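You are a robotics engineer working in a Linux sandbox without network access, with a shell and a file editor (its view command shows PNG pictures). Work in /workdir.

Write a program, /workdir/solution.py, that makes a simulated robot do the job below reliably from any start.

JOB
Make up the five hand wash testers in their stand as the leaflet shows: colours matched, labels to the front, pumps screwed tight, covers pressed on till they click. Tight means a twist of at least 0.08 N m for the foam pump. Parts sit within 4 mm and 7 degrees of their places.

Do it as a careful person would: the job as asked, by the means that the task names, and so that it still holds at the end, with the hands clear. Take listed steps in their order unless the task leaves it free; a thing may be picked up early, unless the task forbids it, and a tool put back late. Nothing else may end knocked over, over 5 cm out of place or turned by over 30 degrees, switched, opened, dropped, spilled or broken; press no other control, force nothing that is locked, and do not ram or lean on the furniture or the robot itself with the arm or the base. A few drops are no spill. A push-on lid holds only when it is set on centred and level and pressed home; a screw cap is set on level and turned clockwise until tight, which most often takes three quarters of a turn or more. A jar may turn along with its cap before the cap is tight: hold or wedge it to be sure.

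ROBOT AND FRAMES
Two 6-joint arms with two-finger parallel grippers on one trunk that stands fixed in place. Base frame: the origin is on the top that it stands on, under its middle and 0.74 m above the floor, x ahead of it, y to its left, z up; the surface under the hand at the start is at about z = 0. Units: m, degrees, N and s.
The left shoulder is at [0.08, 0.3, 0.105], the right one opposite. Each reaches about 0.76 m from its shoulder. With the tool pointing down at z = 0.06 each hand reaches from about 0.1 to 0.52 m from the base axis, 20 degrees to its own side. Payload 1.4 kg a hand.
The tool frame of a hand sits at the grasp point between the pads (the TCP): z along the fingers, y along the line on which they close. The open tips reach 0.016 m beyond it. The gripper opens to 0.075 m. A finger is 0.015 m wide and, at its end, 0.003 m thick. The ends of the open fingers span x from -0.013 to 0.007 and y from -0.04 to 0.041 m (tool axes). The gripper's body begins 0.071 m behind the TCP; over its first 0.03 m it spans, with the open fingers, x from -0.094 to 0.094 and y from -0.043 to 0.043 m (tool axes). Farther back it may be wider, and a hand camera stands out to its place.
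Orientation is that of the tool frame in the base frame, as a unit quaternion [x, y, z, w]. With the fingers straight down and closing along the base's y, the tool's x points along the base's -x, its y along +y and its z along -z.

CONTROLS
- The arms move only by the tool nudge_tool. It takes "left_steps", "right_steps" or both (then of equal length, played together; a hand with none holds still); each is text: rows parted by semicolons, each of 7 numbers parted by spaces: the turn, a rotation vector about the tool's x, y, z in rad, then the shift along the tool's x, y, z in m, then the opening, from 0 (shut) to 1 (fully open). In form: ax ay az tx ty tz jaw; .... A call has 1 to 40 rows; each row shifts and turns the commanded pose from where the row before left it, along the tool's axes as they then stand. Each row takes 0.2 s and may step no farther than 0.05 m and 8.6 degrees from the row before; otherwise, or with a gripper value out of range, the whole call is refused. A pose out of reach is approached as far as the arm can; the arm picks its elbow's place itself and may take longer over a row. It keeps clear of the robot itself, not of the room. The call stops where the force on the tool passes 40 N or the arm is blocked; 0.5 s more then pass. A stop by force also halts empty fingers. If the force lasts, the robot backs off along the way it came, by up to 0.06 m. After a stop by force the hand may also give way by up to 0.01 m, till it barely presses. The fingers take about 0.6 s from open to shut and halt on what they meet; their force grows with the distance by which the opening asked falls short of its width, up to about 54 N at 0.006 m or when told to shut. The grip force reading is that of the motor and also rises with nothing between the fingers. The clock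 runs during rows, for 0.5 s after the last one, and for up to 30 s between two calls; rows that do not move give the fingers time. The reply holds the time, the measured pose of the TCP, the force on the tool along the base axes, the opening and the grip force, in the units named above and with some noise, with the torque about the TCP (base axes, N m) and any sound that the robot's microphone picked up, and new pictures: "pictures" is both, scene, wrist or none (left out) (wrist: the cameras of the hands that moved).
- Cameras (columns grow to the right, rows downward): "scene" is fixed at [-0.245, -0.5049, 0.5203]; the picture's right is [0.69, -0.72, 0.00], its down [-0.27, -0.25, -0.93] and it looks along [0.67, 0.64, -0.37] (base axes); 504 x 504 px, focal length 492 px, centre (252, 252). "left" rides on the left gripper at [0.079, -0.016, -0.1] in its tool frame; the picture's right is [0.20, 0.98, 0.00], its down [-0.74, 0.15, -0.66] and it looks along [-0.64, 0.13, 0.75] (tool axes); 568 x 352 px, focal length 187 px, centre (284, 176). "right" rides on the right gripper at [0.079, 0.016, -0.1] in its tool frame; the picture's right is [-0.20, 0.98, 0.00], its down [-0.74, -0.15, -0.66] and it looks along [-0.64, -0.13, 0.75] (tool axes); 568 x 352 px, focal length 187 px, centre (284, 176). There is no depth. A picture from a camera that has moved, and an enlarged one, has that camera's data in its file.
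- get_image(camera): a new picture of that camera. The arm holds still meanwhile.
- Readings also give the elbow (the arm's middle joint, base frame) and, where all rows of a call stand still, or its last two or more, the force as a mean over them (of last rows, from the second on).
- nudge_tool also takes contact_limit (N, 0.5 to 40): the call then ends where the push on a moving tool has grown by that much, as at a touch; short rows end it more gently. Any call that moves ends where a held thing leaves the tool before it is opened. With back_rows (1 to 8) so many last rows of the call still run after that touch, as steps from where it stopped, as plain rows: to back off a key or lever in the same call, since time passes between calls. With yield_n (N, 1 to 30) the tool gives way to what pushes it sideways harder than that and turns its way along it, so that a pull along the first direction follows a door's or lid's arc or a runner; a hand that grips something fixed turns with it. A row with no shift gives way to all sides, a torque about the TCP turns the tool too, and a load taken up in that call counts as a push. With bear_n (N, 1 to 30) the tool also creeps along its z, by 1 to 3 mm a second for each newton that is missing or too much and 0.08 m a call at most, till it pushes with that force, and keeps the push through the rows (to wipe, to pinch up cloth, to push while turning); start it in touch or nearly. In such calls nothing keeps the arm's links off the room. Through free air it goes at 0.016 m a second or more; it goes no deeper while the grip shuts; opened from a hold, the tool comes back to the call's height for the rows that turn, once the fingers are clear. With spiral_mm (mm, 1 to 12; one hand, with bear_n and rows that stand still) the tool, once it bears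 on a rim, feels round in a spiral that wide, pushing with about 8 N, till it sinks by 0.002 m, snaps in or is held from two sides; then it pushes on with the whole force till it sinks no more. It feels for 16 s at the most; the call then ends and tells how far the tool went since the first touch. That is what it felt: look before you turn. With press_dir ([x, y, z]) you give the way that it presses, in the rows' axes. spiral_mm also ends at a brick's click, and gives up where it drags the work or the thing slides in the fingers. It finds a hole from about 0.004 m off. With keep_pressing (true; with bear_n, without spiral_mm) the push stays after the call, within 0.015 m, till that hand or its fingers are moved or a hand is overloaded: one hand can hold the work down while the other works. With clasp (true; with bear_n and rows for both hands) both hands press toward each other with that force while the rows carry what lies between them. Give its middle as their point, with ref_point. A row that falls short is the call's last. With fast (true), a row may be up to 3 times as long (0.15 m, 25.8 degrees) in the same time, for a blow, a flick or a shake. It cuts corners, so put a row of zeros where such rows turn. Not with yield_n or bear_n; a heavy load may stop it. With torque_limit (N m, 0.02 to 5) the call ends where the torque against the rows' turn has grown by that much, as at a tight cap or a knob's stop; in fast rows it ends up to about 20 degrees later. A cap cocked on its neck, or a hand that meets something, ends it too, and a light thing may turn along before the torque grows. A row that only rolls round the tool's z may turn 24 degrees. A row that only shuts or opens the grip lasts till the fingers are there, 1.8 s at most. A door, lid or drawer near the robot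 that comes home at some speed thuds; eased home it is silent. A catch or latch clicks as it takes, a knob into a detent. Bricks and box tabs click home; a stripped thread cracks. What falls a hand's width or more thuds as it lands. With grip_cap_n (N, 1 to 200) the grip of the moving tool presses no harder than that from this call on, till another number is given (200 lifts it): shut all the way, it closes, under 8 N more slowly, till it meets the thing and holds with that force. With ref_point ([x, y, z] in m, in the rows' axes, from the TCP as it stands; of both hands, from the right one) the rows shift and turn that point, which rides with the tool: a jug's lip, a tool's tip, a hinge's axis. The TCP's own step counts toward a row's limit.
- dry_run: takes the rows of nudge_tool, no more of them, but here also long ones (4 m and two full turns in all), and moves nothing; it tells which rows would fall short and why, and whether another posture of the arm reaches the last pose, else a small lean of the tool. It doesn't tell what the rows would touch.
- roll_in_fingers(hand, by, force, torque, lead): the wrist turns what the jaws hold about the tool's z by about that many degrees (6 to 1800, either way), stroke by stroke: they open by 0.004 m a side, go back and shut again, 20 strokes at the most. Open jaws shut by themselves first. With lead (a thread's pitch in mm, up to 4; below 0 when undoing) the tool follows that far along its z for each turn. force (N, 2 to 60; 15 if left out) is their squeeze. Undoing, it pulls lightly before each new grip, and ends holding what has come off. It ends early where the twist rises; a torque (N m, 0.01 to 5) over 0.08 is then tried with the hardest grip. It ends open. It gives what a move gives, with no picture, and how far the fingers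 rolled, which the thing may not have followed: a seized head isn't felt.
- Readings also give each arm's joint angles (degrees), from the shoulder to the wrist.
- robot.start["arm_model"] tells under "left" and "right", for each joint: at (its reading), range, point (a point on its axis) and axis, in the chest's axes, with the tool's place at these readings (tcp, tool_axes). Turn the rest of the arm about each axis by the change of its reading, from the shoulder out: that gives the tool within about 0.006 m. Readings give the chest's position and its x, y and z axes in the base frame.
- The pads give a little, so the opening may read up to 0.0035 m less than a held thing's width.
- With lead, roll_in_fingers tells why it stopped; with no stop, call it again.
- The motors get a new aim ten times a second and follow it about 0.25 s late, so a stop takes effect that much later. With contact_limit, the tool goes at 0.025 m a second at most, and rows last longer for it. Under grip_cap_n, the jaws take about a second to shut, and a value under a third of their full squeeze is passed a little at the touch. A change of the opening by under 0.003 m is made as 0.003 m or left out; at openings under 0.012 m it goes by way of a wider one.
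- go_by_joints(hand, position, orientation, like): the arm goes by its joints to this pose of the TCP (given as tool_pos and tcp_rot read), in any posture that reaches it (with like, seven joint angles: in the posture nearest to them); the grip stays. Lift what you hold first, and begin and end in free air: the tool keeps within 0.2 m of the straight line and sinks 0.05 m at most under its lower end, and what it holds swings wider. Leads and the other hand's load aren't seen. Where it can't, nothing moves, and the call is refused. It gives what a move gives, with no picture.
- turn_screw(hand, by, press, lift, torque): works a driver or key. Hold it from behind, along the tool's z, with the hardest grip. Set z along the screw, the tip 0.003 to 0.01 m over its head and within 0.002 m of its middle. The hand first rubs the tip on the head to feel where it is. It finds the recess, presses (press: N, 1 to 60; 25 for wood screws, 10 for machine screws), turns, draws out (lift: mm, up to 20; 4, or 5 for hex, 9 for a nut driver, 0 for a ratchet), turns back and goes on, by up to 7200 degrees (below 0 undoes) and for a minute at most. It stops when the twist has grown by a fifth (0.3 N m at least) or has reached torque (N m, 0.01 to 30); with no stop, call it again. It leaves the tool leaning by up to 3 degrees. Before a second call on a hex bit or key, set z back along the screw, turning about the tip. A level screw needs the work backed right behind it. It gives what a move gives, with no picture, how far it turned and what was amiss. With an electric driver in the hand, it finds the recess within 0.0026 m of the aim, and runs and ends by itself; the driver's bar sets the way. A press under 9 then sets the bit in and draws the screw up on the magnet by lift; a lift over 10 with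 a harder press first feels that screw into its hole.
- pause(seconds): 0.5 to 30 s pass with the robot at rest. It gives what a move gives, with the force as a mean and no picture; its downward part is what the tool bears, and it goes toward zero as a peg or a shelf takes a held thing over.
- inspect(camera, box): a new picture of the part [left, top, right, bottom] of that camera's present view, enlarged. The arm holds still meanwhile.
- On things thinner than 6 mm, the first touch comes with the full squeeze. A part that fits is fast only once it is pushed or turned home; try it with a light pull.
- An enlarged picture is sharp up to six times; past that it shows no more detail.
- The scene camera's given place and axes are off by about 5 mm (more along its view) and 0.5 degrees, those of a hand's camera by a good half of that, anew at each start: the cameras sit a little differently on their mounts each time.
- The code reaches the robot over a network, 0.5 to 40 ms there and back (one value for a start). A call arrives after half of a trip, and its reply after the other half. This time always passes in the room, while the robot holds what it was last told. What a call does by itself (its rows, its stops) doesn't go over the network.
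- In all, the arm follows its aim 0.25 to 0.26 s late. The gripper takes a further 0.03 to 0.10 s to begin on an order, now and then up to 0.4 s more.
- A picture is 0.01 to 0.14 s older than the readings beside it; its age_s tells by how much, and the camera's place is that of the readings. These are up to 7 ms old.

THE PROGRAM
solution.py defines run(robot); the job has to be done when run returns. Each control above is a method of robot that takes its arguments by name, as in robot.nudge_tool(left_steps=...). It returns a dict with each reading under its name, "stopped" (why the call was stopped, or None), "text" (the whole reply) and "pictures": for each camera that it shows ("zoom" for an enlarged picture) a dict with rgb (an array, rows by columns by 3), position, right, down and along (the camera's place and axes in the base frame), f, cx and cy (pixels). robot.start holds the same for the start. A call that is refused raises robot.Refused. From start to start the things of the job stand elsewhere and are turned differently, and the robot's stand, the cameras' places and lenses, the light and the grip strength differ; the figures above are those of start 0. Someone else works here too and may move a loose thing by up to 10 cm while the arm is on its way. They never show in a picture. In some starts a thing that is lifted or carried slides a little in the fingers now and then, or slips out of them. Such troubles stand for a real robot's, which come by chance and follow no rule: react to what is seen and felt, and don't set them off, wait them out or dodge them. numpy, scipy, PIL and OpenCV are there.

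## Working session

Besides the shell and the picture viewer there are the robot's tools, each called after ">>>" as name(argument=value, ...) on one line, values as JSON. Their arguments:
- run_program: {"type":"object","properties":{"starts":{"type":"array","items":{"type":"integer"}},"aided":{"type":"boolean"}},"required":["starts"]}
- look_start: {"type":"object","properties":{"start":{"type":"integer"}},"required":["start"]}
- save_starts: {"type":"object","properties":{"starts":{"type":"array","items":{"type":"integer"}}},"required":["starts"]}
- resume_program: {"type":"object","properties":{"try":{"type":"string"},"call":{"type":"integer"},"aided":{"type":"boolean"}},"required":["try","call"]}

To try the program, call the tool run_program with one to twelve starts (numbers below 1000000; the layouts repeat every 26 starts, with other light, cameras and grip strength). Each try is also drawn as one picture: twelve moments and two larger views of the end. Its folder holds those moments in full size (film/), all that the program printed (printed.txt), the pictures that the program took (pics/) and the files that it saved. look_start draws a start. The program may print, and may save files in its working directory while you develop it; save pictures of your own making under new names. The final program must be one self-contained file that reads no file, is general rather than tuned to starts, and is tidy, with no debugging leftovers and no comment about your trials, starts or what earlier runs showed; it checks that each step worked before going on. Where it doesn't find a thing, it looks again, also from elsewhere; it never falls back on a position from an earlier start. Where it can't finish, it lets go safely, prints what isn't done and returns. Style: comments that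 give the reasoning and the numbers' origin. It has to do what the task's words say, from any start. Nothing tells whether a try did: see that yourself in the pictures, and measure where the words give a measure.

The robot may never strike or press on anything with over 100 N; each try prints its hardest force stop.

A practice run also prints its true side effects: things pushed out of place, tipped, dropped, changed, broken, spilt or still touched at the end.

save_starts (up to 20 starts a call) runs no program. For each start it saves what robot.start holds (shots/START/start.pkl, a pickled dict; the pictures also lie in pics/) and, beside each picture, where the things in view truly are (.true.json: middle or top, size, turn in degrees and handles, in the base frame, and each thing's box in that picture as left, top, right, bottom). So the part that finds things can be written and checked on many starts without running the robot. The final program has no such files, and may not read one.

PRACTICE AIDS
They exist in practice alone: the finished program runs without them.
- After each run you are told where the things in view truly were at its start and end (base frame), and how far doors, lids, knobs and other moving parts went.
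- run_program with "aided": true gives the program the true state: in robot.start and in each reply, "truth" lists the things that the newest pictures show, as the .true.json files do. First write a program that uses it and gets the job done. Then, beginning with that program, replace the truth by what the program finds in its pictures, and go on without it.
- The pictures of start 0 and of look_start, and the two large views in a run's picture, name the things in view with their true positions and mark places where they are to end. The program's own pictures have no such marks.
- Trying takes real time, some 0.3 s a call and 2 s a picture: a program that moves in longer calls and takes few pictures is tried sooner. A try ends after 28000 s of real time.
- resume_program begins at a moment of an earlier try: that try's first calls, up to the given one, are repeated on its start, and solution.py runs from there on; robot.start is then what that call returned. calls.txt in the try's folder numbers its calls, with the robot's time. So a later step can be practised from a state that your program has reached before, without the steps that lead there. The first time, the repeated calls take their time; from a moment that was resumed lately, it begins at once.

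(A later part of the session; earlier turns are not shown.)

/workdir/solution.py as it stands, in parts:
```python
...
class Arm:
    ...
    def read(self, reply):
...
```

```bash
cd /workdir && sed -n 1861,2230p solution.py
```

```text
        a, k = np.unravel_index(cost.argmin(), cost.shape)
        return self.world.arms[a], tips[k]

    def drag(self, part):
        """The arm, and the poses of its shut fingers on a lying part's top, that draw it to where it is best taken."""
        body, best = part.shape.painted[0], (np.inf, None, None)
        tops = place(part.frame, body.exits(body.centre + np.outer((0, -0.6, 0.6), UP * body.half), part.frame[2, :3]))
        tips = np.array([touching(top, heading * DEG, tilt * DEG)
                         for top in tops for heading in range(0, 360, 15) for tilt in range(-45, 66, 10)])
        for direction in ring(0, 1000, n=6):
            way = np.outer(np.arange(0, 91, 15) * MM, direction)
            frames = shifted(np.tile(part.frame, (len(way), 1, 1)), way)
            room = clearances(carried(frames, part.shape.outposts), self.obstacles(part) + self.world.surroundings)
            free = np.logical_and.accumulate((room > np.minimum(room[0], 0) - 1 * MM).all(1)).sum()
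            if free > 2:
                # Where it can't be taken yet, it should at least get nearer to the open middle of the top.
                taking = np.minimum((self.costs(part, frames[:free]) + part.kind.costs).min((1, 2, 3)), 20)
                taking += 30 * np.linalg.norm(frames[:free, :3, 3] - OPEN_SPOT, axis=1)
                poses = shifted(np.tile(tips, (free, 1, 1, 1)), way[:free, None])
                for arm in self.world.arms:
                    cost = (np.maximum.accumulate(self.rate(arm, poses, 0.0, part)) + taking[:, None])[2:]
                    n, k = np.unravel_index(cost.argmin(), cost.shape)
                    best = min(best, (cost.min(), arm, poses[:n + 3, k]), key=FIRST)
        if best[1] is None:
            raise Trouble(f"no hand can get at the {part.name}")
        return best[1:]

    def hemmed_in(self, arm):
        return clearances(arm.balls(arm.q[None], arm.width), self.world.known(arm.held)).min() < 15 * MM

    def ways(self, arm, start, goal):
        """Lists of readings that lead from one set of readings to another: straight, or over two raised corners."""
        ends, corners = arm.forward(np.array([start, goal])), [start, goal]
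        yield [goal]
        for height in (0.13, 0.17, 0.21, 0.25, 0.3):
            for k, T in enumerate(ends):
                raised = arm.eased(shifted(T, UP * (height - T[2, 3])))
                if height > T[2, 3] and raised is not None:
                    corners[k] = raised
            yield corners + [goal]
            # Half way, the hand may be drawn in to pass inside what stands far out, or go higher still.
            T = arm.forward(sum(corners) / 2)
            for step in ((arm.chain.points[0] - T[:3, 3]) * (0.25, 0.25, 0), UP * 0.06):
                between = arm.eased(shifted(T, step))
                if between is not None:
                    yield [corners[0], between, corners[1], goal]
            # The wrist passes the pole best while the arm is folded as it is behind it.
            folded = max(corners, key=lambda q: abs(q[0]))
            if abs(folded[0]) > 90 * DEG:
                for swing in (45, 70):
                    yield [corners[0], np.r_[math.copysign(swing * DEG, folded[0]), folded[1:]], corners[1], goal]

    def route(self, arm, goal, also=()):
        """The way that keeps hand and load clearest of everything, and of these too; None if all ways touch."""
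        things, shunned = self.obstacles(arm.held) + list(also), self.world.surroundings + self.world.known(arm.held)

        def judged(way):
            q = arm.rows(np.vstack([arm.q, *way]), 0.4)
            balls = below = arm.balls(q, max(arm.width, arm.opening))
            lean = 0
            if arm.held:
                frames = arm.forward(q) @ arm.held.state
                balls, below = (np.concatenate([balls, carried(shifted(frames, -UP * by), arm.held.shape.outposts)], 1)
                                for by in (0, SLIDE))
                lean = np.arccos(np.clip(frames[:, 2, 2], -1, 1)).max() * (arm.held.kind is BOTTLES)
            hard, soft = clearances(balls, things), clearances(below, shunned)
            # No way can be clearer than its own ends.
            depth = max((np.minimum(np.minimum(hard[0], hard[-1]), 0) - hard).max(), 0)
            cost = 3 * crowding(hard, 0.025).sum() + crowding(soft, 0.025).sum() / 2
            return cost + 0.1 * len(q) + (lean / (20 * DEG)) ** 2 + 1e4 * depth / FAR, depth, way

        best = min(map(judged, self.ways(arm, arm.q, goal)), key=FIRST)
        if best[1] > 1 * MM:
            # Out of a tight corner, the way by which the arm came may be the only one.
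            best = min(best, *(judged(arm.trail[::-1] + way) for way in self.ways(arm, arm.trail[0], goal)), key=FIRST)
        if best[1] > 1 * MM:
            # Where all of those touch something, the best one's corners are shaken at random to free it.
            chance, (low, high) = np.random.default_rng(0), (arm.chain.low + 3 * DEG, arm.chain.high - 3 * DEG)
            way = best[2] if len(best[2]) > 1 else list(np.linspace(arm.q, goal, 4)[1:])
            for _ in range(400):
                way, k = list(way), chance.integers(len(way) - 1)
                shake = chance.normal(size=6) * chance.choice((4, 12)) * DEG * (1, 1, 1, 2, 2, 3)
                way[k] = np.clip(way[k] + shake, low, high)
                best = min(best, judged(way), key=FIRST)
                way = best[2] if len(best[2]) > 1 else way
        return best[2] if best[1] < 3 * MM else None

    def perches(self, arm, path, part, frame):
        """The best few readings for the other arm while this one goes along a path. They are clear of it and,
        if it works on a part at some frame, have a view of that which runs across that of this hand's camera."""
        other, rows = arm.partner, arm.rows(np.vstack([arm.q, path]), 1.0)
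        q = other.solve(np.array([own_side(other, *perch) for perch in PERCHES]))
        q = np.vstack([other.q, q[other.chain.room(q) > 8 * DEG]])
        balls, swept = other.balls(q, other.width), arm.balls(rows, FULL_OPENING)
        effort = np.abs(q - other.q).max(1)
        crowd = crowding(clearances(balls, self.obstacles() + self.world.surroundings), FAR)
        cost = 0.4 * (effort > 0) + 0.2 * effort + 10 * crowd
        if part:
            points, lenses = place(frame, part.shape.corners[::7]), other.forward(q) @ other.lens.state
            eyes, spot = lenses[:, :3, 3], points.mean(0)
            x, y, z = rotated(lenses[:, :3, :3].transpose(0, 2, 1), spot - eyes).T
            far = np.linalg.norm(spot - eyes, axis=1)
            sight = unit(spot - place(arm.forward(rows[-1]), arm.lens.state[:3, 3]))
            blocked = share_hidden(eyes, points, np.concatenate([balls, np.tile(swept[-1], (len(q), 1, 1))], 1))
            others = [thing for thing in self.world.known(part) if thing is not part.base] + self.world.surroundings
            for k in np.flatnonzero(cost < 3):
                blocked[k] = max(blocked[k], hidden(eyes[k], points, others).mean())
            view = 4 * blocked + 2 * ((spot - eyes) @ sight / far) ** 2 + (far / 0.6) ** 2
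            cost += np.where((np.abs(x) < 1.25 * z) & (np.abs(y) < 0.75 * z), view, 7)
        swept = swept.reshape(-1, 4)
        for k, each in enumerate(balls):
            room = (cdist(each[:, :3], swept[:, :3]) - each[:, 3:] - swept[:, 3]).min()
            cost[k] += 8 * crowding(np.array([room]), 0.07) if room > 0.025 else np.inf
        return [q[k] for k in np.argsort(cost)[:4] if np.isfinite(cost[k])]


# ---------------------------------------------------------------- looking round

# Left hand's x, y, z, heading and tilt; mirrored for the right. They lie above all the parts. The first four
# see the whole top between them, and turn the wrist enough to tell its joints' offsets apart.
LOOKOUTS = [(0.24, 0.24, 0.23, 0, 0), (0.35, 0.27, 0.3, -120, -30), (0.3, 0.03, 0.28, 40, -30),
            (0.2, 0.03, 0.3, 0, -20), (0.38, 0.3, 0.22, 0, 20), (0.27, 0.3, 0.25, 100, 0),
            (0.36, 0.08, 0.24, -90, -10), (0.3, 0.2, 0.28, -150, -10)]
PARKED = (0.21, 0.30, 0.30, 0, 40)


class Surveyor:
    """Moves the arms about to find the things."""

    def __init__(self, robot):
        self.world = World(robot)
        self.planner = Planner(self.world)
        self.belief, self.arms = self.world.belief, self.world.arms
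        self.parked = {arm: arm.eased(own_side(arm, *PARKED)) for arm in self.arms}
        self.lookouts = [(arm, arm.eased(own_side(arm, *view))) for view in LOOKOUTS for arm in self.arms]

    def shift(self, arm, choices):
        """Takes an arm round the other one to the first of these readings that it can get to."""
        for q in choices:
            way = [] if np.array_equal(q, arm.q) else self.planner.route(arm, q, arm.partner.body)
            if way:
                arm.go(way)
            if way is not None:
                return bool(way)
        raise Trouble(f"the {arm.side} arm can't get out of the way")

    def park(self, arm):
        self.shift(arm, [self.parked[arm]])

    def travel(self, arm, path, part=None, frame=None):
        """Takes an arm to the first of the readings, with the other one clear of them all and watching the part."""
        way = self.planner.route(arm, path[0]) if arm.chain.room(np.array(path)).min() > 0 else None
        if way is None:
            raise Trouble(f"the {arm.side} arm has no clear way")
        if self.shift(arm.partner, self.planner.perches(arm, way + list(path), part, frame)) and part:
            self.look(arm.partner)
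        arm.go(way, then=path)

    def view_from(self, arm, q):
        """A picture from a lookout, or from where the arm has got to if its way there fails."""
        try:
            self.travel(arm, [q])
        except Trouble as trouble:
            print(trouble)
        return self.world.shoot(arm)

    def look(self, arm, wanted=None):
        """Corrects the belief by a hand's whole picture, which also shows whether things have been moved,
        and by the other cameras' close views of a part that it is after."""
        world = self.world
        world.allow_for_touches(wanted)
        pictures = [world.shoot(arm)]
        if wanted:
            pictures += world.close_views([arm.partner, None], grown(wanted, 15 * MM))
        world.follow_up(pictures, world.fit(*pictures), wanted)
        world.read_faces(*pictures)

    def close_ups(self, arm, part):
        """Enlarged pictures of a part and of where it may get to, from all cameras: one judges distance badly."""
        self.world.allow_for_touches()
        near_goal = size(gap(part.frame, part.goal)[:3]) < 0.1
        frames = [part.frame, part.goal if near_goal else shifted(part.frame, -UP * SLIDE)]
        focus = np.vstack([place(T, part.shape.corners) for T in frames])
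        return self.world.close_views([arm, arm.partner, None], focus)

    def examine(self, arm, part):
        """Corrects the belief by close views of a part, and tells how much of its outline they show."""
        pictures = self.close_ups(arm, part)
        if not pictures:
            return 0.0
        share = self.fit_in_hand(arm, pictures) if part is arm.held else share_met(self.world.fit(*pictures)[part])
        self.world.read_faces(*pictures)
        return share

    def fit_in_hand(self, arm, pictures):
        """A held part can slide along the pads and swing between them: it has, if that fits clearly better."""
        part, belief = arm.held, self.belief
        # One that is part way into something is hardly free to swing, and less of it shows.
        trust = 0.5 if self.planner.rise(part, part.frame) > HOVER else 0.8

        def trials():
            yield part.state, 0.5, 1.0
            if best[0] < 0.6:
                yield part.state, 4, 0.85
            if best[0] < 0.5:
                for frame in likeliest(part, arm.frame @ slid(part.state), pictures, self.world.known(part), 4):
                    yield inverse(arm.frame) @ frame, 4, trust

        saved, best = belief.save(), (-1, None)
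        for part.state, amount, discount in trials():
            slide, swing = amount * np.array([(1, 0.2, 1), (0.4, 1.6, 0.4)])
            belief.doubt(part, slide, swing, arm.frame @ pose(PAD))
            best = max(best, (discount * share_met(self.world.fit(*pictures)[part]), belief.save()), key=FIRST)
            belief.restore(saved)
        belief.restore(best[1])
        return best[0]

    def seen_on_base(self, arm, part, height, least):
        """Whether close views show a part on its base, about this high over its seat. If not, it is lost."""
        world, level = self.world, pose(UP * height)
        world.stack(part, level)
        pictures = self.close_ups(arm, part)
        saved, best = self.belief.save(), (-1, None)
        for posture in [level, *COCKED] if part.kind is PUMPS and height > THREAD / 2 else [level]:
            if best[0] < 0.65:
                world.stack(part, posture)
                best = max(best, (share_met(world.fit(*pictures)[part]), self.belief.save()), key=FIRST)
                self.belief.restore(saved)
        self.belief.restore(best[1])
        # Lower than its seat it can't be, unless the base is not where it is taken to be.
        if best[0] > least and gap(part.goal, part.frame)[2] > -5 * MM:
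            world.read_faces(*pictures)
        else:
            self.belief.restore(saved)
            world.lose(part)
        return part.found

    def first_survey(self):
        world = self.world
        first = world.robot.start["pictures"]
        pictures = [world.develop(first["scene"])]
        for arm in self.arms:
            # The fingers' outline tells where the camera sits on the hand.
            pictures.append(world.develop(first[arm.side], arm))
            self.belief.fit(pictures[-1:], arm.fingers, [])
        for arm in self.arms:
            arm.follow([arm.eased(shifted(arm.frame, (-0.02, 0, 0.09))), self.parked[arm]])
        for arm in self.arms:
            pictures += [self.view_from(arm, q) for each, q in self.lookouts[:8] if each is arm]
            # The right arm stays at its last lookout, where it hides least from the scene camera.
            if arm.side == "left":
                self.park(arm)
        pictures.append(world.shoot())
        world.find_stand(pictures[:1] + pictures[3:])
        for arm, q in self.lookouts[8:]:
            if not world.stand.found:
                pictures.append(self.view_from(arm, q))
                world.find_stand(pictures[-1:])
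        if not world.stand.found:
            raise Trouble("the stand is not to be seen")
        for camera in [world.camera] + [arm.lens for arm in self.arms]:
            world.align([picture for picture in pictures if picture.camera is camera])
        # What is plain to see comes first, so that a doubtful match can't take another part's paint.
        for least, ways in ((0.6, 1), (0.55, 2), (0.4, 2), (None, None)):
            stills = []
            for picture in pictures:
                world.recall(picture)
                world.fit(picture)
                world.read_faces(picture)
                stills.append(picture.still())
            world.count_pockets(stills)
            for part in world.parts:
                if least and not part.found:
                    world.find(part, stills, least, ways)
            if least and not world.rack.found:
                world.find_rack(stills)
            self.planner.fence_in(stills)
        return stills

    def look_round(self):
        """Looks from one place after another until no part is missing and each standing bottle's front is known."""
        world, stills = self.world, []

        def open_questions():
            return [part for part in world.parts if not part.sought
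                    and (not part.found or (part.kind is BOTTLES and part.upright and part.facing < 1.5))]

        if not open_questions():
            return
        near = open_questions()[0].frame[:3, 3]
        views = sorted(self.lookouts, key=lambda view: size(view[0].forward(view[1])[:2, 3] - near[:2]))
        for arm, q in [(None, None)] + [(arm, None) for arm in self.arms] + views:
            picture = world.shoot(arm) if q is None else self.view_from(arm, q)
            world.follow_up([picture], world.fit(picture), None)
            world.read_faces(picture)
            stills.append(picture.still())
            # The fewer the pictures, the better a match has to be.
            for part in open_questions():
                if not part.found and len(stills) > 2:
                    self.search(arm, part, stills, max(0.7 - 0.025 * len(stills), 0.4))
            if not open_questions():
                return
        for part in open_questions():
            part.sought = True

    def search(self, arm, part, stills, least):
        """Looks for a missing part in the pictures. One that was lost over its seat may well have fallen into it."""
        if part.moves and size(gap(part.frame, part.goal)[:2]) < 0.05:
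            if any(self.seen_on_base(arm, part, part.kind.gates[-1, 0] * share, least) for share in (0.8, 0.2)):
                return
        self.world.find(part, stills, least, 3 if len(stills) > 4 else 2)
        self.world.read_faces(*stills)


# ---------------------------------------------------------------- taking and putting

class Handler(Surveyor):
    """Carries parts about, and looks before and after each step."""

    def __init__(self, robot):
        super().__init__(robot)
        self.attempt = None

    def approach(self, arm, part, frame, start, work):
        """Brings the hand to the pose `start`, from where it will work at other poses on a part at this frame."""
        self.attempt = part, (arm, work[-1])
        first = arm.eased(start, 2 * DEG)
        if first is None:
            raise Trouble(f"the {arm.side} arm can't get to the {part.name}")
        self.travel(arm, [first, *arm.solve(np.array(work))], part, frame)

    def shun_attempt(self):
        """Has the planner try something else than what has just gone wrong."""
        if self.attempt:
            part, how = self.attempt
            part.shunned.append(how)
        self.attempt = None

    def move(self, part, carry):
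        """Takes a part and delivers it, if there is a way."""
        if np.isfinite(carry.cost):
            self.take(part, carry)
            self.deliver(carry.arm)
        return np.isfinite(carry.cost)

    def make_room(self, part):
        """Puts aside one of the loose parts that crowd round a part; False if there is none, or none can be taken."""
        loose = [each for each in self.world.parts if each.found and each.parent is None and each is not part
                 and not (each.kind is PUMPS and each.upright)]
        room = clearances(carried(part.frame[None], part.shape.outposts), loose)[0, 1:]
        for other in [loose[k] for k in np.argsort(room) if room[k] < FAR]:
            other.in_the_way = True
            try:
                if self.move(other, self.planner.carry(other)):
                    return True
            finally:
                other.in_the_way = False
        return False

    def drag(self, part):
        """Draws a lying part out into the open, with the shut fingers pressed on its top: they grip better than it."""
        arm, poses = self.planner.drag(part)
        arm.opening = 0.0
        self.close_in(arm, part, inverse(part.frame) @ shifted(poses[0], UP * 6 * MM), poses)
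        path = arm.solve(shifted(poses, gap(poses[0], arm.frame)[:3] - UP * 7 * MM))
        arm.follow(path[:1], 0.2, free=False)
        arm.follow(path + DRAG_PUSH * arm.per_newton(path[0], place(poses[0], TIP_CORNERS.mean(0))), 0.25, free=False)
        arm.back_off(APPROACH)

    def close_in(self, arm, part, hold, then=()):
```

```bash
cd /workdir && sed -n 2231,2520p solution.py
```

```text
        """Brings the hand to a pose in the part's frame, and looks on the way whether the part is still there."""
        planned = part.frame @ hold
        self.approach(arm, part, part.frame, backed(planned, APPROACH), [planned, *then])
        for distance in (APPROACH / 3, 0):
            self.look(arm, part)
            change = gap(planned, part.frame @ hold)
            if not part.found or size(change[:3]) > 6 * MM or size(change[3:]) > 8 * DEG:
                self.attempt = None
                raise Trouble(f"the {part.name} is not as it was")
            arm.line(backed(part.frame @ hold, distance), 0.5)
        self.look(arm)
        arm.settle(part.frame @ hold, 1.5 * MM, PAD)

    def take(self, part, carry):
        arm, part.origin = carry.arm, part.frame
        arm.opening = carry.opening
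        self.close_in(arm, part, carry.grasp)
        arm.jaws(0, part.kind.squeeze)
        if arm.empty or abs(arm.width - carry.width) > 4 * MM:
            arm.jaws(carry.opening)
            self.world.lose(part)
            raise Trouble(f"the fingers did not close on the {part.name}")
        self.belief.attach(part, arm)
        arm.held, arm.sounds, arm.free_at, part.found = part, "", 0.0, True
        self.belief.doubt(part, (0.7, 1.5, 0.3), (1, 1, 3), arm.frame @ pose(PAD))
        self.lift(arm)

    def lift(self, arm):
        """Draws the held part up out of what it sits in, and to be safe at least as high as it came from."""
        part = arm.held
        arm.retreat(UP * max(self.planner.rise(part, part.frame) + HOVER, arm.free_at - arm.frame[2, 3]), 0.4)
        self.examine(arm, part)

    def hold_at(self, arm, frame, height):
        """The hand's pose that has the held part at a height over the frame."""
        return shifted(frame @ inverse(arm.held.state), UP * height)

    def deliver(self, arm, tries=4):
        """Takes the held part to its seat, or to a stopover on the way there; failing that, back."""
        part = arm.held
        for left in range(tries, -1, -1):
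            home, frame = self.planner.destination(arm, onward=left > 0)
            posture, rise, in_hand = inverse(part.goal) @ frame, self.planner.rise(part, frame), part.state
            above = [self.hold_at(arm, frame, rise + more) for more in np.linspace(SLIDE, 0, 3) + HOVER]
            start = next((T for T in above if arm.chain.room(arm.solve(T)) > 2 * DEG), above[-1])
            self.approach(arm, part, frame, start, [self.hold_at(arm, frame, 0)])
            arm.free_at = arm.frame[2, 3]
            self.look(arm)
            seen = self.examine(arm, part) > 0.2
            if left and (self.has_slid(part, in_hand) or (home and not seen)):
                continue
            if not home:
                return self.put_down(arm, frame, rise)
            if all(self.pass_gate(arm, posture, *gate) for gate in part.kind.gates):
                part.fast = "snap" in arm.sounds
                self.let_go(arm, part.base)
                return self.measure(arm, part, min(part.state[2, 3] - part.seat[2, 3], part.kind.gates[-1, 0]))
            self.shun_attempt()
            self.lift(arm)

    def has_slid(self, part, before):
        """Whether the part has moved so far in the hand that the plan for it no longer holds."""
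        change = gap(pose(PAD), part.state @ inverse(before) @ pose(PAD))
        return size(change[:3]) > 4 * MM or size(change[3:]) > 5 * DEG

    def put_down(self, arm, frame, rise):
        part = arm.held
        arm.settle(self.hold_at(arm, frame, rise), 2.5 * MM)
        arm.line(self.hold_at(arm, frame, 0), 0.3, free=False)
        self.let_go(arm, None)
        part.askew &= np.allclose(frame[:, 3], part.origin[:, 3])
        self.world.lay(part, frame, 2, 4)
        self.look(arm, part)

    def pass_gate(self, arm, posture, height, tolerance, caught):
        """Lines the held part up at a height over its seat, in that posture. False if it is caught higher up."""
        part, in_hand, gate = arm.held, arm.held.state, posture @ pose(UP * height)
        outside = height == part.kind.gates[0, 0]
        for attempt in range(6):
            arm.line(self.hold_at(arm, part.goal @ gate, 0), 0.25, free=outside)
            seen = self.examine(arm, part) > 0.2
            miss = gap(part.goal @ gate, part.frame)
            if height + miss[2] > caught or self.has_slid(part, in_hand) or (outside and not seen):
                return False
            # The joints move in jerks of a millimetre or so: what is nearly good will do after some tries.
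            if size(miss[:2]) + 0.02 * size(miss[3:]) < tolerance + attempt * 0.25 * MM:
                return True
        return size(miss[:2]) < tolerance + 2 * MM

    def let_go(self, arm, parent):
        part, arm.held = arm.held, None
        self.belief.attach(part, parent)
        arm.jaws(min(arm.width + SPARE_OPENING, FULL_OPENING))
        arm.back_off(APPROACH)

    def abandon(self, arm):
        """The last resort for a held part: goes straight down as far as there is room, and lets go."""
        part, depths = arm.held, np.arange(0, 0.4, 2 * MM)
        hand = arm.balls(arm.q[None], arm.width)[0, :len(SHUT_HAND)]
        balls = np.vstack([hand, carried(part.frame[None], part.shape.outposts)[0]])
        room = clearances(balls - depths[:, None, None] * np.r_[UP, 0], self.planner.obstacles(part)).min(1)
        try:
            arm.retreat(-UP * depths[np.argmax(room < 2 * MM)], 0.3)
        finally:
            self.let_go(arm, None)

    def measure(self, arm, part, guess):
        """How high a part stands over its seat."""
        if not self.seen_on_base(arm, part, guess, 0.25):
            raise Trouble(f"the {part.name} is not in its place")
        return gap(part.goal, part.frame)[2]


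# ---------------------------------------------------------------- the job

MOVES = 14    # how often a part is picked up before it is left for the next round
TIGHT = 0.14    # N m: the 0.08 asked for, with a margin for the joints' friction


class Job(Handler):

    def screw(self, pump):
        """Turns the pump clockwise until it is down on the neck and has withstood two strokes in a row.

        The pads slip at 0.01 to 0.02 N m for each newton of squeeze, so 18 N tightens and spares the thread.
        """
        arm, sweep = self.planner.sweep(pump)
        height, squeeze, withstood = gap(pump.goal, pump.frame)[2], 12 + 6 * pump.fastenings, 0

        def poses():
            return shifted(pump.goal @ sweep, UP * np.clip(height, 0, THREAD))

        arm.opening = SCREW_OPENING
        self.approach(arm, pump, pump.goal, backed(poses()[0], APPROACH), poses())
        self.look(arm)
        arm.line(poses()[0], 0.5)
        self.look(arm)
        for _ in range(4 + 80 // len(sweep)):
            # The pads centre a cocked pump one way only: after a quarter turn the next grip centres it the other way.
            steps = 7 if height > 1.5 * THREAD else len(sweep)
            withstood = withstood + 1 if self.stroke(arm, poses()[:steps], squeeze) else 0
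            height = self.measure(arm, pump, height)
            if withstood == 2:
                pump.fast = height < THREAD / 2
                if pump.fast:
                    break
                # It binds while still high, so it is cocked: a stroke backward lets it drop level.
                self.stroke(arm, poses()[::-1], squeeze + 6)
                withstood = 0
        arm.back_off(APPROACH)

    def stroke(self, arm, poses, squeeze):
        """Goes open to the first pose and shut through the rest. True if the twist stopped that."""
        path = arm.solve(poses)
        here = np.abs(path - arm.q).sum(1).argmin()
        if here:
            arm.follow(path[here - 1::-1])
        arm.settle(poses[0], 2 * MM, PAD)
        arm.jaws(0, squeeze)
        try:
            arm.follow(path[1:], free=False, torque_limit=TIGHT)
        except Stopped:
            pass
        withstood = "torque" in (arm.reply["stopped"] or "")
        arm.jaws(SCREW_OPENING)
        return withstood

    def press(self, cover):
        """Presses on the cover's top, harder step by step, until it is heard to click."""
        arm, tips = self.planner.push(cover)
        corner = place(inverse(tips), COVER_TOP)

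        def over(height):
            return shifted(cover.goal @ tips, UP * height)

        arm.opening, arm.sounds = 0.0, ""
        self.approach(arm, cover, cover.goal, backed(over(0), APPROACH / 2), [over(0)])
        self.look(arm)
        arm.line(over(6 * MM), 0.4)
        self.examine(arm, cover)
        arm.settle(over(6 * MM), 1 * MM, corner)
        # Once the fingers rest on the top, friction keeps them in place while the joints' springs are wound up.
        arm.line(over(-2 * MM), 0.2, free=False)
        touch, per_newton = arm.aim, arm.per_newton(arm.q, place(arm.frame, corner))
        try:
            for force in PUSHES:
                aim = touch + force * per_newton
                if "snap" not in arm.sounds and arm.chain.room(aim) > -3 * DEG:
                    arm.send(np.vstack([np.linspace(arm.aim, aim, 6)[1:], aim]))
        finally:
            cover.fast = "snap" in arm.sounds
        arm.send(np.linspace(arm.aim, touch, 6)[1:])
        arm.back_off(APPROACH / 2)
        self.measure(arm, cover, 0)

    def advance(self, parts):
        """Does the next step for one of the parts: fastens one that is on its base, or moves the easiest."""
        for part in parts:
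            if part.placed:
                part.fastenings += 1
                (self.screw if part.kind is PUMPS else self.press)(part)
                if not part.fast:
                    raise Trouble(f"the {part.name} is not fast yet")
                return
        carries = {part: self.planner.carry(part) for part in parts}
        # A lying part goes first: it takes a steeply tilted hand, which needs the next places empty.
        part = min(parts, key=lambda each: carries[each].cost + each.moves + 40 * each.upright)
        part.moves += 1 if np.isfinite(carries[part].cost) else 3
        if not self.move(part, carries[part]) and not self.make_room(part):
            try:
                if part.upright:
                    raise Trouble(f"no hand can bring the {part.name} to its place")
                self.drag(part)
            finally:
                # Dragged or not, its place may have been misjudged, so it is searched for anew.
                self.world.lose(part)

    def recover(self, arm):
        """Gets a hand empty and into free air after a step has gone wrong."""
        if arm.held:
            # When a thing leaves them, the fingers halt; shutting them tells whether it is still there.
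            part, arm.held = arm.held, None
            arm.jaws(0)
            if arm.empty:
                self.world.lose(part)
            else:
                arm.held = part
                self.lift(arm)
                self.deliver(arm, tries=0)
        if not arm.empty and not arm.opening:
            arm.jaws(min(arm.width + SPARE_OPENING, FULL_OPENING))
        if self.planner.hemmed_in(arm):
            arm.back_off(APPROACH)

    def done(self, part):
        return part.placed and (part.fast or part.kind is BOTTLES)

    def work_through(self, parts):
        """Works until these parts are done or given up."""
        while True:
            self.attempt = None
            self.look_round()
            waiting = [part for part in parts if part.found and not self.done(part)
                       and (part.fastenings < 5 if part.placed else part.moves < MOVES)
                       and (part.kind is BOTTLES or self.done(part.base))]
            if not waiting:
                return
            self.advance(waiting)

    def work(self):
        """Bottles, then pumps, then covers, as the leaflet has it. After any trouble it goes on from what it sees."""
        world, rounds = self.world, 0
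        for _ in range(80):
            try:
                for arm in self.arms:
                    self.recover(arm)
                for parts in (world.bottles, world.pumps, world.covers):
                    self.work_through(parts)
                rounds += 1
                if rounds == 3 or all(map(self.done, world.parts)):
                    return
                # What was hidden or hemmed in before may be within reach now that the top is clearer.
                for part in world.parts:
                    part.sought, part.moves = False, min(part.moves, MOVES // 2)
            except Exception as trouble:    # also a refused call, or a fit that fails in its arithmetic
                print(trouble)
                self.shun_attempt()

    def finish(self):
        """Lets go, takes the hands away and tells what is not done."""
        # The arm that has reached farther over goes first.
        for arm in sorted(self.arms, key=lambda each: each.sign * each.frame[1, 3]):
            try:
                if arm.held:
                    self.abandon(arm)
                self.park(arm)
            except Exception as trouble:
                print(trouble)
        undone = [part.name for part in self.world.parts if not self.done(part)]
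        print("Not done: " + ", ".join(undone) if undone else "All five testers are made up.")


def run(robot):
    job = Job(robot)
    try:
        job.first_survey()
        job.work()
    except Exception as trouble:    # whatever it is, the hands still have to let go and get clear
        print(trouble)
    job.finish()
```

```bash
cd /workdir && cp solution.py /tmp/final_a.py && md5sum solution.py && grep -n -i -E "truth|pickle|open\(|start [0-9]|debug|todo|trial[^s]" solution.py; python3 -c "import ast;ast.parse(open('solution.py').read())"
```

```text
73eacb25bd19e2c747a8d100037b0dc0  solution.py
```

>>> run_program(starts=[1038,1039,1040,1041,1042,1043,1044,1045,1046,1047])

```text
start 1038: the program ran to its end; ended at 1451 s after 1174 calls; force stops 0; side effects: none; picture: runs/051_start1038/film.png
truly, at the start (base frame, m): tester stand middle [0.285, 0.07, 0.017], turned -90.0 degrees; tester bottle middle [0.155, 0.072, 0.044], turned 131.0 degrees; tester bottle middle [0.532, 0.332, 0.044], turned -71.0 degrees; tester bottle middle [0.365, -0.146, 0.044], turned -52.0 degrees; tester bottle middle [0.449, 0.272, 0.044], turned -166.0 degrees; tester bottle middle [0.487, 0.202, 0.044], turned -103.0 degrees; foam pump middle [0.455, -0.028, 0.065], turned -89.0 degrees; pump cover middle [0.362, 0.234, 0.017], turned 124.0 degrees; foam pump middle [0.458, -0.225, 0.022], turned 143.0 degrees; pump cover middle [0.353, 0.046, 0.017], turned 89.0 degrees; foam pump middle [0.454, 0.022, 0.065], turned 11.0 degrees; pump cover middle [0.327, 0.317, 0.017], turned 99.0 degrees; foam pump middle [0.456, -0.078, 0.065], turned 61.0 degrees; pump cover middle [0.409, 0.094, 0.017], turned 77.0 degrees; foam pump middle [0.457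, -0.128, 0.065], turned 111.0 degrees; pump cover middle [0.31, 0.379, 0.017], turned 90.0 degrees
truly, at the end (base frame, m): tester stand middle [0.285, 0.07, 0.017], turned -90.0 degrees; tester bottle middle [0.285, 0.222, 0.052], turned -90.0 degrees; tester bottle middle [0.285, 0.146, 0.052], turned -89.0 degrees; tester bottle middle [0.285, 0.071, 0.052], turned -90.0 degrees; tester bottle middle [0.284, -0.007, 0.052], turned -90.0 degrees; tester bottle middle [0.285, -0.082, 0.052], turned -89.0 degrees; foam pump middle [0.285, 0.222, 0.075], turned -42.0 degrees; pump cover middle [0.285, 0.222, 0.116], turned 93.0 degrees; foam pump middle [0.285, 0.146, 0.075], turned -85.0 degrees; pump cover middle [0.285, 0.146, 0.116], turned 122.0 degrees; foam pump middle [0.285, 0.071, 0.075], turned -5.0 degrees; pump cover middle [0.285, 0.071, 0.116], turned 102.0 degrees; foam pump middle [0.284, -0.007, 0.075], turned -20.0 degrees; pump cover middle [0.284, -0.007, 0.116], turned 97.0 degrees; foam pump middle [0.285, -0.082, 0.075], turned 138.0 degrees; pump cover middle [0.285, -0.082, 0.116], turned 27.0 degrees
All five testers are made up.

start 1039: the program ran to its end; ended at 1434 s after 1152 calls; force stops 0; side effects: none; picture: runs/051_start1039/film.png
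truly, at the start (base frame, m): tester stand middle [0.285, 0.12, 0.017], turned -90.0 degrees; tester bottle middle [0.371, 0.084, 0.044], turned 49.0 degrees; tester bottle middle [0.441, 0.349, 0.044], turned 23.0 degrees; tester bottle middle [0.137, 0.155, 0.044], turned -72.0 degrees; tester bottle middle [0.63, 0.381, 0.044], turned 29.0 degrees; tester bottle middle [0.186, 0.316, 0.044], turned 26.0 degrees; foam pump middle [0.456, 0.016, 0.065], turned -90.0 degrees; pump cover middle [0.438, 0.277, 0.017], turned 66.0 degrees; foam pump middle [0.455, -0.134, 0.065], turned -40.0 degrees; pump cover middle [0.448, 0.153, 0.017], turned -122.0 degrees; foam pump middle [0.456, 0.066, 0.065], turned 10.0 degrees; pump cover middle [0.354, 0.323, 0.017], turned 101.0 degrees; foam pump middle [0.455, -0.034, 0.065], turned 60.0 degrees; pump cover middle [0.384, 0.2, 0.017], turned 66.0 degrees; foam pump middle [0.455, -0.084, 0.065], turned 110.0 degrees; pump cover middle [0.462, 0.416, 0.017], turned 19.0 degrees
truly, at the end (base frame, m): tester stand middle [0.285, 0.12, 0.017], turned -90.0 degrees; tester bottle middle [0.285, 0.271, 0.052], turned -90.0 degrees; tester bottle middle [0.285, 0.195, 0.052], turned -90.0 degrees; tester bottle middle [0.286, 0.12, 0.052], turned -90.0 degrees; tester bottle middle [0.285, 0.045, 0.052], turned -89.0 degrees; tester bottle middle [0.285, -0.032, 0.052], turned -88.0 degrees; foam pump middle [0.285, 0.271, 0.075], turned -57.0 degrees; pump cover middle [0.285, 0.271, 0.116], turned 50.0 degrees; foam pump middle [0.285, 0.195, 0.075], turned -60.0 degrees; pump cover middle [0.285, 0.195, 0.116], turned -140.0 degrees; foam pump middle [0.286, 0.12, 0.075], turned -46.0 degrees; pump cover middle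 [0.286, 0.12, 0.116], turned 76.0 degrees; foam pump middle [0.285, 0.045, 0.075], turned 112.0 degrees; pump cover middle [0.285, 0.045, 0.116], turned -57.0 degrees; foam pump middle [0.285, -0.032, 0.075], turned 59.0 degrees; pump cover middle [0.285, -0.032, 0.116], turned -124.0 degrees
All five testers are made up.

start 1040: the program ran to its end; ended at 1561 s after 1307 calls; force stops 0; side effects: none; picture: runs/051_start1040/film.png
truly, at the start (base frame, m): tester stand middle [0.286, 0.166, 0.017], turned -97.0 degrees; tester bottle middle [0.444, 0.204, 0.044], turned -13.0 degrees; tester bottle middle [0.251, 0.459, 0.044], turned 131.0 degrees; tester bottle middle [0.442, 0.346, 0.044], turned 136.0 degrees; tester bottle middle [0.46, 0.452, 0.044], turned 71.0 degrees; tester bottle middle [0.529, 0.442, 0.044], turned -170.0 degrees; foam pump middle [0.425, 0.03, 0.065], turned -98.0 degrees; pump cover middle [0.381, 0.318, 0.017], turned 85.0 degrees; foam pump middle [0.405, -0.119, 0.065], turned -48.0 degrees; pump cover middle [0.429, 0.264, 0.017], turned 111.0 degrees; foam pump middle [0.432, 0.079, 0.065], turned 2.0 degrees; pump cover middle [0.396, 0.422, 0.017], turned 76.0 degrees; foam pump middle [0.418, -0.02, 0.065], turned 52.0 degrees; pump cover middle [0.416, 0.145, 0.017], turned 96.0 degrees; foam pump middle [0.411, -0.069, 0.065], turned 102.0 degrees; pump cover middle [0.349, 0.492, 0.017], turned -128.0 degrees
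truly, at the end (base frame, m): tester stand middle [0.286, 0.166, 0.017], turned -97.0 degrees; tester bottle middle [0.304, 0.316, 0.052], turned -97.0 degrees; tester bottle middle [0.294, 0.241, 0.052], turned -97.0 degrees; tester bottle middle [0.287, 0.166, 0.052], turned -97.0 degrees; tester bottle middle [0.277, 0.09, 0.052], turned -97.0 degrees; tester bottle middle [0.268, 0.015, 0.052], turned -97.0 degrees; foam pump middle [0.304, 0.316, 0.075], turned -25.0 degrees; pump cover middle [0.304, 0.316, 0.116], turned 3.0 degrees; foam pump middle [0.294, 0.241, 0.075], turned -41.0 degrees; pump cover middle [0.294, 0.241, 0.116], turned 56.0 degrees; foam pump middle [0.287, 0.166, 0.075], turned -115.0 degrees; pump cover middle [0.287, 0.166, 0.116], turned 24.0 degrees; foam pump middle [0.277, 0.09, 0.075], turned -61.0 degrees; pump cover middle [0.277, 0.09, 0.116], turned -13.0 degrees; foam pump middle [0.268, 0.015, 0.075], turned 128.0 degrees; pump cover middle [0.268, 0.015, 0.116], turned -97.0 degrees
All five testers are made up.

start 1041: the program ran to its end; ended at 1464 s after 1151 calls; force stops 0; side effects: none; picture: runs/051_start1041/film.png
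truly, at the start (base frame, m): tester stand middle [0.319, 0.051, 0.017], turned -91.0 degrees; tester bottle middle [0.502, 0.119, 0.044], turned -78.0 degrees; tester bottle middle [0.495, 0.298, 0.044], turned 12.0 degrees; tester bottle middle [0.241, 0.229, 0.044], turned 2.0 degrees; tester bottle middle [0.512, 0.225, 0.044], turned 94.0 degrees; tester bottle middle [0.419, -0.004, 0.044], turned 155.0 degrees; foam pump middle [0.5, -0.055, 0.065], turned -90.0 degrees; pump cover middle [0.445, 0.229, 0.017], turned 79.0 degrees; foam pump middle [0.512, -0.261, 0.022], turned -121.0 degrees; pump cover middle [0.431, 0.163, 0.017], turned 105.0 degrees; foam pump middle [0.5, -0.005, 0.065], turned 10.0 degrees; pump cover middle [0.431, 0.298, 0.017], turned 105.0 degrees; foam pump middle [0.5, -0.105, 0.065], turned 60.0 degrees; pump cover middle [0.427, 0.086, 0.017], turned -153.0 degrees; foam pump middle [0.5, -0.155, 0.065], turned 110.0 degrees; pump cover middle [0.332, 0.387, 0.017], turned -160.0 degrees
truly, at the end (base frame, m): tester stand middle [0.319, 0.051, 0.017], turned -91.0 degrees; tester bottle middle [0.32, 0.202, 0.052], turned -91.0 degrees; tester bottle middle [0.32, 0.127, 0.052], turned -91.0 degrees; tester bottle middle [0.319, 0.05, 0.052], turned -90.0 degrees; tester bottle middle [0.318, -0.024, 0.052], turned -91.0 degrees; tester bottle middle [0.318, -0.1, 0.052], turned -91.0 degrees; foam pump middle [0.32, 0.202, 0.075], turned -120.0 degrees; pump cover middle [0.32, 0.202, 0.116], turned 76.0 degrees; foam pump middle [0.32, 0.127, 0.075], turned -105.0 degrees; pump cover middle [0.32, 0.127, 0.116], turned 144.0 degrees; foam pump middle [0.319, 0.05, 0.075], turned -44.0 degrees; pump cover middle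 [0.319, 0.05, 0.116], turned 57.0 degrees; foam pump middle [0.318, -0.024, 0.075], turned 3.0 degrees; pump cover middle [0.318, -0.024, 0.116], turned 120.0 degrees; foam pump middle [0.318, -0.1, 0.075], turned 117.0 degrees; pump cover middle [0.318, -0.1, 0.116], turned 78.0 degrees
the yellow pump is not as it was
the rack has been moved
All five testers are made up.

start 1042: the program ran to its end; ended at 1366 s after 1022 calls; force stops 0; side effects: none; picture: runs/051_start1042/film.png
truly, at the start (base frame, m): tester stand middle [0.239, 0.097, 0.017], turned -93.0 degrees; tester bottle middle [0.531, 0.359, 0.044], turned 148.0 degrees; tester bottle middle [0.422, 0.091, 0.044], turned -129.0 degrees; tester bottle middle [0.48, -0.197, 0.044], turned -22.0 degrees; tester bottle middle [0.442, 0.365, 0.044], turned -85.0 degrees; tester bottle middle [0.424, 0.165, 0.044], turned 29.0 degrees; foam pump middle [0.4, -0.055, 0.065], turned -90.0 degrees; pump cover middle [0.332, 0.232, 0.017], turned 116.0 degrees; foam pump middle [0.406, -0.272, 0.022], turned -173.0 degrees; pump cover middle [0.359, 0.152, 0.017], turned 87.0 degrees; foam pump middle [0.4, -0.005, 0.065], turned 10.0 degrees; pump cover middle [0.403, 0.228, 0.017], turned 91.0 degrees; foam pump middle [0.4, -0.105, 0.065], turned 60.0 degrees; pump cover middle [0.318, 0.063, 0.017], turned 90.0 degrees; foam pump middle [0.4, -0.155, 0.065], turned 110.0 degrees; pump cover middle [0.338, 0.329, 0.017], turned 107.0 degrees
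truly, at the end (base frame, m): tester stand middle [0.239, 0.097, 0.017], turned -93.0 degrees; tester bottle middle [0.248, 0.248, 0.052], turned -94.0 degrees; tester bottle middle [0.243, 0.173, 0.052], turned -93.0 degrees; tester bottle middle [0.24, 0.096, 0.052], turned -92.0 degrees; tester bottle middle [0.234, 0.021, 0.052], turned -93.0 degrees; tester bottle middle [0.232, -0.056, 0.052], turned -93.0 degrees; foam pump middle [0.248, 0.248, 0.075], turned -79.0 degrees; pump cover middle [0.248, 0.248, 0.116], turned 153.0 degrees; foam pump middle [0.243, 0.173, 0.075], turned -150.0 degrees; pump cover middle [0.243, 0.173, 0.116], turned 124.0 degrees; foam pump middle [0.24, 0.096, 0.075], turned -1.0 degrees; pump cover middle [0.24, 0.096, 0.116], turned 65.0 degrees; foam pump middle [0.234, 0.021, 0.075], turned -2.0 degrees; pump cover middle [0.234, 0.021, 0.116], turned -34.0 degrees; foam pump middle [0.232, -0.056, 0.075], turned 117.0 degrees; pump cover middle [0.232, -0.056, 0.116], turned 66.0 degrees
All five testers are made up.

start 1043: the program ran to its end; ended at 1382 s after 1087 calls; force stops 0; side effects: none; picture: runs/051_start1043/film.png
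truly, at the start (base frame, m): tester stand middle [0.196, 0.067, 0.017], turned -90.0 degrees; tester bottle middle [0.361, 0.172, 0.044], turned -175.0 degrees; tester bottle middle [0.366, 0.368, 0.044], turned 177.0 degrees; tester bottle middle [0.48, 0.376, 0.044], turned -154.0 degrees; tester bottle middle [0.352, 0.299, 0.044], turned 166.0 degrees; foam pump middle [0.364, -0.059, 0.065], turned -95.0 degrees; pump cover middle [0.339, 0.227, 0.017], turned 108.0 degrees; foam pump middle [0.352, -0.208, 0.065], turned -44.0 degrees; pump cover middle [0.317, 0.121, 0.017], turned 86.0 degrees; foam pump middle [0.368, -0.009, 0.065], turned 5.0 degrees; pump cover middle [0.27, 0.272, 0.017], turned 85.0 degrees; foam pump middle [0.36, -0.109, 0.065], turned 55.0 degrees; pump cover middle [0.273, -0.012, 0.017], turned 125.0 degrees; foam pump middle [0.356, -0.159, 0.065], turned 105.0 degrees; pump cover middle [0.286, 0.333, 0.017], turned 76.0 degrees; name card middle [0.352, -0.37, 0.021], turned -90.0 degrees
truly, at the end (base frame, m): tester stand middle [0.196, 0.067, 0.017], turned -90.0 degrees; tester bottle middle [0.196, 0.218, 0.052], turned -90.0 degrees; tester bottle middle [0.196, 0.143, 0.052], turned -91.0 degrees; tester bottle middle [0.196, 0.067, 0.052], turned -89.0 degrees; tester bottle middle [0.195, -0.01, 0.052], turned -90.0 degrees; tester bottle middle [0.195, -0.086, 0.052], turned -90.0 degrees; foam pump middle [0.196, 0.218, 0.075], turned -90.0 degrees; pump cover middle [0.196, 0.218, 0.116], turned 113.0 degrees; foam pump middle [0.196, 0.143, 0.075], turned -17.0 degrees; pump cover middle [0.196, 0.143, 0.116], turned 75.0 degrees; foam pump middle [0.196, 0.067, 0.075], turned 16.0 degrees; pump cover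 middle [0.196, 0.067, 0.116], turned 69.0 degrees; foam pump middle [0.195, -0.01, 0.075], turned 36.0 degrees; pump cover middle [0.195, -0.01, 0.116], turned 139.0 degrees; foam pump middle [0.195, -0.086, 0.075], turned 136.0 degrees; pump cover middle [0.195, -0.086, 0.116], turned 30.0 degrees
the blue cover is not as it was
All five testers are made up.

start 1044: the program ran to its end; ended at 1755 s after 1393 calls; force stops 0; side effects: none; picture: runs/051_start1044/film.png
truly, at the start (base frame, m): tester stand middle [0.249, 0.087, 0.017], turned -97.0 degrees; tester bottle middle [0.263, -0.159, 0.044], turned -173.0 degrees; tester bottle middle [0.2, 0.365, 0.044], turned 74.0 degrees; tester bottle middle [0.363, 0.034, 0.044], turned -50.0 degrees; tester bottle middle [0.438, 0.257, 0.044], turned 76.0 degrees; tester bottle middle [0.465, 0.165, 0.044], turned 156.0 degrees; foam pump middle [0.453, -0.02, 0.065], turned -90.0 degrees; pump cover middle [0.362, 0.231, 0.017], turned -143.0 degrees; foam pump middle [0.473, -0.208, 0.022], turned 53.0 degrees; pump cover middle [0.437, 0.099, 0.017], turned 88.0 degrees; foam pump middle [0.453, 0.03, 0.065], turned 10.0 degrees; pump cover middle [0.384, 0.341, 0.017], turned 101.0 degrees; foam pump middle [0.453, -0.07, 0.065], turned 60.0 degrees; pump cover middle [0.397, 0.154, 0.017], turned 102.0 degrees; foam pump middle [0.453, -0.12, 0.065], turned 110.0 degrees; pump cover middle [0.499, 0.383, 0.017], turned 52.0 degrees
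truly, at the end (base frame, m): tester stand middle [0.249, 0.087, 0.017], turned -97.0 degrees; tester bottle middle [0.267, 0.238, 0.052], turned -95.0 degrees; tester bottle middle [0.258, 0.163, 0.052], turned -97.0 degrees; tester bottle middle [0.249, 0.087, 0.052], turned -97.0 degrees; tester bottle middle [0.24, 0.011, 0.052], turned -96.0 degrees; tester bottle middle [0.231, -0.065, 0.052], turned -97.0 degrees; foam pump middle [0.267, 0.238, 0.075], turned -126.0 degrees; pump cover middle [0.267, 0.238, 0.116], turned -122.0 degrees; foam pump middle [0.258, 0.163, 0.075], turned -171.0 degrees; pump cover middle [0.258, 0.163, 0.116], turned 108.0 degrees; foam pump middle [0.249, 0.087, 0.075], turned -28.0 degrees; pump cover middle [0.249, 0.087, 0.116], turned 87.0 degrees; foam pump middle [0.24, 0.011, 0.075], turned 67.0 degrees; pump cover middle [0.24, 0.011, 0.116], turned 77.0 degrees; foam pump middle [0.231, -0.065, 0.075], turned 107.0 degrees; pump cover middle [0.231, -0.065, 0.116], turned -59.0 degrees
the yellow cover is not as it was
the yellow cover is not as it was
All five testers are made up.

start 1045: the program ran to its end; ended at 1411 s after 1160 calls; force stops 0; side effects: none; picture: runs/051_start1045/film.png
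truly, at the start (base frame, m): tester stand middle [0.221, 0.167, 0.017], turned -82.0 degrees; tester bottle middle [0.322, 0.031, 0.044], turned -83.0 degrees; tester bottle middle [0.408, 0.476, 0.044], turned 136.0 degrees; tester bottle middle [0.422, 0.212, 0.044], turned 159.0 degrees; tester bottle middle [0.39, 0.401, 0.044], turned 122.0 degrees; tester bottle middle [0.258, 0.41, 0.044], turned 110.0 degrees; foam pump middle [0.408, 0.051, 0.065], turned -90.0 degrees; pump cover middle [0.393, 0.309, 0.017], turned 66.0 degrees; foam pump middle [0.407, -0.169, 0.022], turned -126.0 degrees; pump cover middle [0.357, 0.24, 0.017], turned 78.0 degrees; foam pump middle [0.408, 0.101, 0.065], turned 10.0 degrees; pump cover middle [0.333, 0.332, 0.017], turned 72.0 degrees; foam pump middle [0.409, 0.001, 0.065], turned 60.0 degrees; pump cover middle [0.341, 0.182, 0.017], turned 56.0 degrees; foam pump middle [0.409, -0.049, 0.065], turned 110.0 degrees; pump cover middle [0.322, 0.495, 0.017], turned -103.0 degrees
truly, at the end (base frame, m): tester stand middle [0.221, 0.167, 0.017], turned -82.0 degrees; tester bottle middle [0.201, 0.317, 0.052], turned -81.0 degrees; tester bottle middle [0.211, 0.242, 0.052], turned -81.0 degrees; tester bottle middle [0.22, 0.166, 0.052], turned -82.0 degrees; tester bottle middle [0.231, 0.092, 0.052], turned -82.0 degrees; tester bottle middle [0.241, 0.017, 0.052], turned -84.0 degrees; foam pump middle [0.201, 0.317, 0.075], turned -50.0 degrees; pump cover middle [0.201, 0.317, 0.116], turned 76.0 degrees; foam pump middle [0.211, 0.242, 0.075], turned -121.0 degrees; pump cover middle [0.211, 0.242, 0.116], turned 6.0 degrees; foam pump middle [0.22, 0.166, 0.075], turned -94.0 degrees; pump cover middle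 [0.22, 0.166, 0.116], turned 11.0 degrees; foam pump middle [0.231, 0.092, 0.075], turned 35.0 degrees; pump cover middle [0.231, 0.092, 0.116], turned -38.0 degrees; foam pump middle [0.241, 0.017, 0.075], turned 131.0 degrees; pump cover middle [0.241, 0.017, 0.116], turned -13.0 degrees
All five testers are made up.

start 1046: the program ran to its end; ended at 1668 s after 1364 calls; force stops 0; side effects: none; picture: runs/051_start1046/film.png
truly, at the start (base frame, m): tester stand middle [0.234, 0.054, 0.017], turned -83.0 degrees; tester bottle middle [0.217, 0.361, 0.044], turned -32.0 degrees; tester bottle middle [0.318, 0.417, 0.044], turned 29.0 degrees; tester bottle middle [0.498, -0.235, 0.044], turned 16.0 degrees; tester bottle middle [0.424, 0.187, 0.044], turned 158.0 degrees; tester bottle middle [0.455, 0.349, 0.044], turned 171.0 degrees; foam pump middle [0.4, -0.055, 0.065], turned -90.0 degrees; pump cover middle [0.437, 0.12, 0.017], turned 119.0 degrees; foam pump middle [0.382, -0.286, 0.022], turned -133.0 degrees; pump cover middle [0.331, 0.139, 0.017], turned 107.0 degrees; foam pump middle [0.4, -0.005, 0.065], turned 10.0 degrees; pump cover middle [0.445, 0.263, 0.017], turned 86.0 degrees; foam pump middle [0.4, -0.105, 0.065], turned 60.0 degrees; pump cover middle [0.341, 0.068, 0.017], turned 82.0 degrees; foam pump middle [0.4, -0.155, 0.065], turned 110.0 degrees; pump cover middle [0.32, 0.338, 0.017], turned 71.0 degrees
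truly, at the end (base frame, m): tester stand middle [0.234, 0.054, 0.017], turned -83.0 degrees; tester bottle middle [0.214, 0.204, 0.052], turned -83.0 degrees; tester bottle middle [0.224, 0.128, 0.052], turned -83.0 degrees; tester bottle middle [0.234, 0.054, 0.052], turned -81.0 degrees; tester bottle middle [0.243, -0.022, 0.052], turned -83.0 degrees; tester bottle middle [0.253, -0.097, 0.052], turned -82.0 degrees; foam pump middle [0.214, 0.204, 0.075], turned -109.0 degrees; pump cover middle [0.214, 0.204, 0.116], turned 105.0 degrees; foam pump middle [0.224, 0.128, 0.075], turned -133.0 degrees; pump cover middle [0.224, 0.128, 0.116], turned 117.0 degrees; foam pump middle [0.234, 0.054, 0.075], turned -23.0 degrees; pump cover middle [0.234, 0.054, 0.116], turned -71.0 degrees; foam pump middle [0.243, -0.022, 0.075], turned -4.0 degrees; pump cover middle [0.243, -0.022, 0.116], turned 112.0 degrees; foam pump middle [0.253, -0.097, 0.075], turned 94.0 degrees; pump cover middle [0.253, -0.097, 0.116], turned -53.0 degrees
the yellow pump is not as it was
All five testers are made up.

start 1047: the program ran to its end; ended at 1441 s after 1160 calls; force stops 0; side effects: none; picture: runs/051_start1047/film.png
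truly, at the start (base frame, m): tester stand middle [0.246, 0.131, 0.017], turned -97.0 degrees; tester bottle middle [0.341, 0.048, 0.044], turned -94.0 degrees; tester bottle middle [0.436, 0.237, 0.044], turned 81.0 degrees; tester bottle middle [0.192, 0.369, 0.044], turned -9.0 degrees; tester bottle middle [0.45, 0.374, 0.044], turned 176.0 degrees; foam pump middle [0.431, 0.001, 0.065], turned -89.0 degrees; pump cover middle [0.375, 0.267, 0.017], turned 92.0 degrees; foam pump middle [0.433, -0.149, 0.065], turned -39.0 degrees; pump cover middle [0.451, 0.136, 0.017], turned 119.0 degrees; foam pump middle [0.43, 0.051, 0.065], turned 11.0 degrees; pump cover middle [0.303, 0.405, 0.017], turned 110.0 degrees; foam pump middle [0.432, -0.049, 0.065], turned 61.0 degrees; pump cover middle [0.367, 0.149, 0.017], turned 86.0 degrees; foam pump middle [0.433, -0.099, 0.065], turned 111.0 degrees; pump cover middle [0.38, 0.339, 0.017], turned -28.0 degrees; figure nine tile middle [0.406, -0.306, 0.032], turned -90.0 degrees
truly, at the end (base frame, m): tester stand middle [0.246, 0.131, 0.017], turned -97.0 degrees; tester bottle middle [0.264, 0.282, 0.052], turned -97.0 degrees; tester bottle middle [0.254, 0.206, 0.052], turned -97.0 degrees; tester bottle middle [0.246, 0.132, 0.052], turned -95.0 degrees; tester bottle middle [0.238, 0.056, 0.052], turned -97.0 degrees; tester bottle middle [0.229, -0.02, 0.052], turned -97.0 degrees; foam pump middle [0.264, 0.282, 0.075], turned -8.0 degrees; pump cover middle [0.264, 0.282, 0.116], turned 27.0 degrees; foam pump middle [0.254, 0.206, 0.075], turned -64.0 degrees; pump cover middle [0.254, 0.206, 0.116], turned 115.0 degrees; foam pump middle [0.246, 0.132, 0.075], turned -20.0 degrees; pump cover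 middle [0.246, 0.132, 0.116], turned 137.0 degrees; foam pump middle [0.238, 0.056, 0.075], turned 56.0 degrees; pump cover middle [0.238, 0.056, 0.116], turned 3.0 degrees; foam pump middle [0.229, -0.02, 0.075], turned 150.0 degrees; pump cover middle [0.229, -0.02, 0.116], turned -39.0 degrees
All five testers are made up.
```

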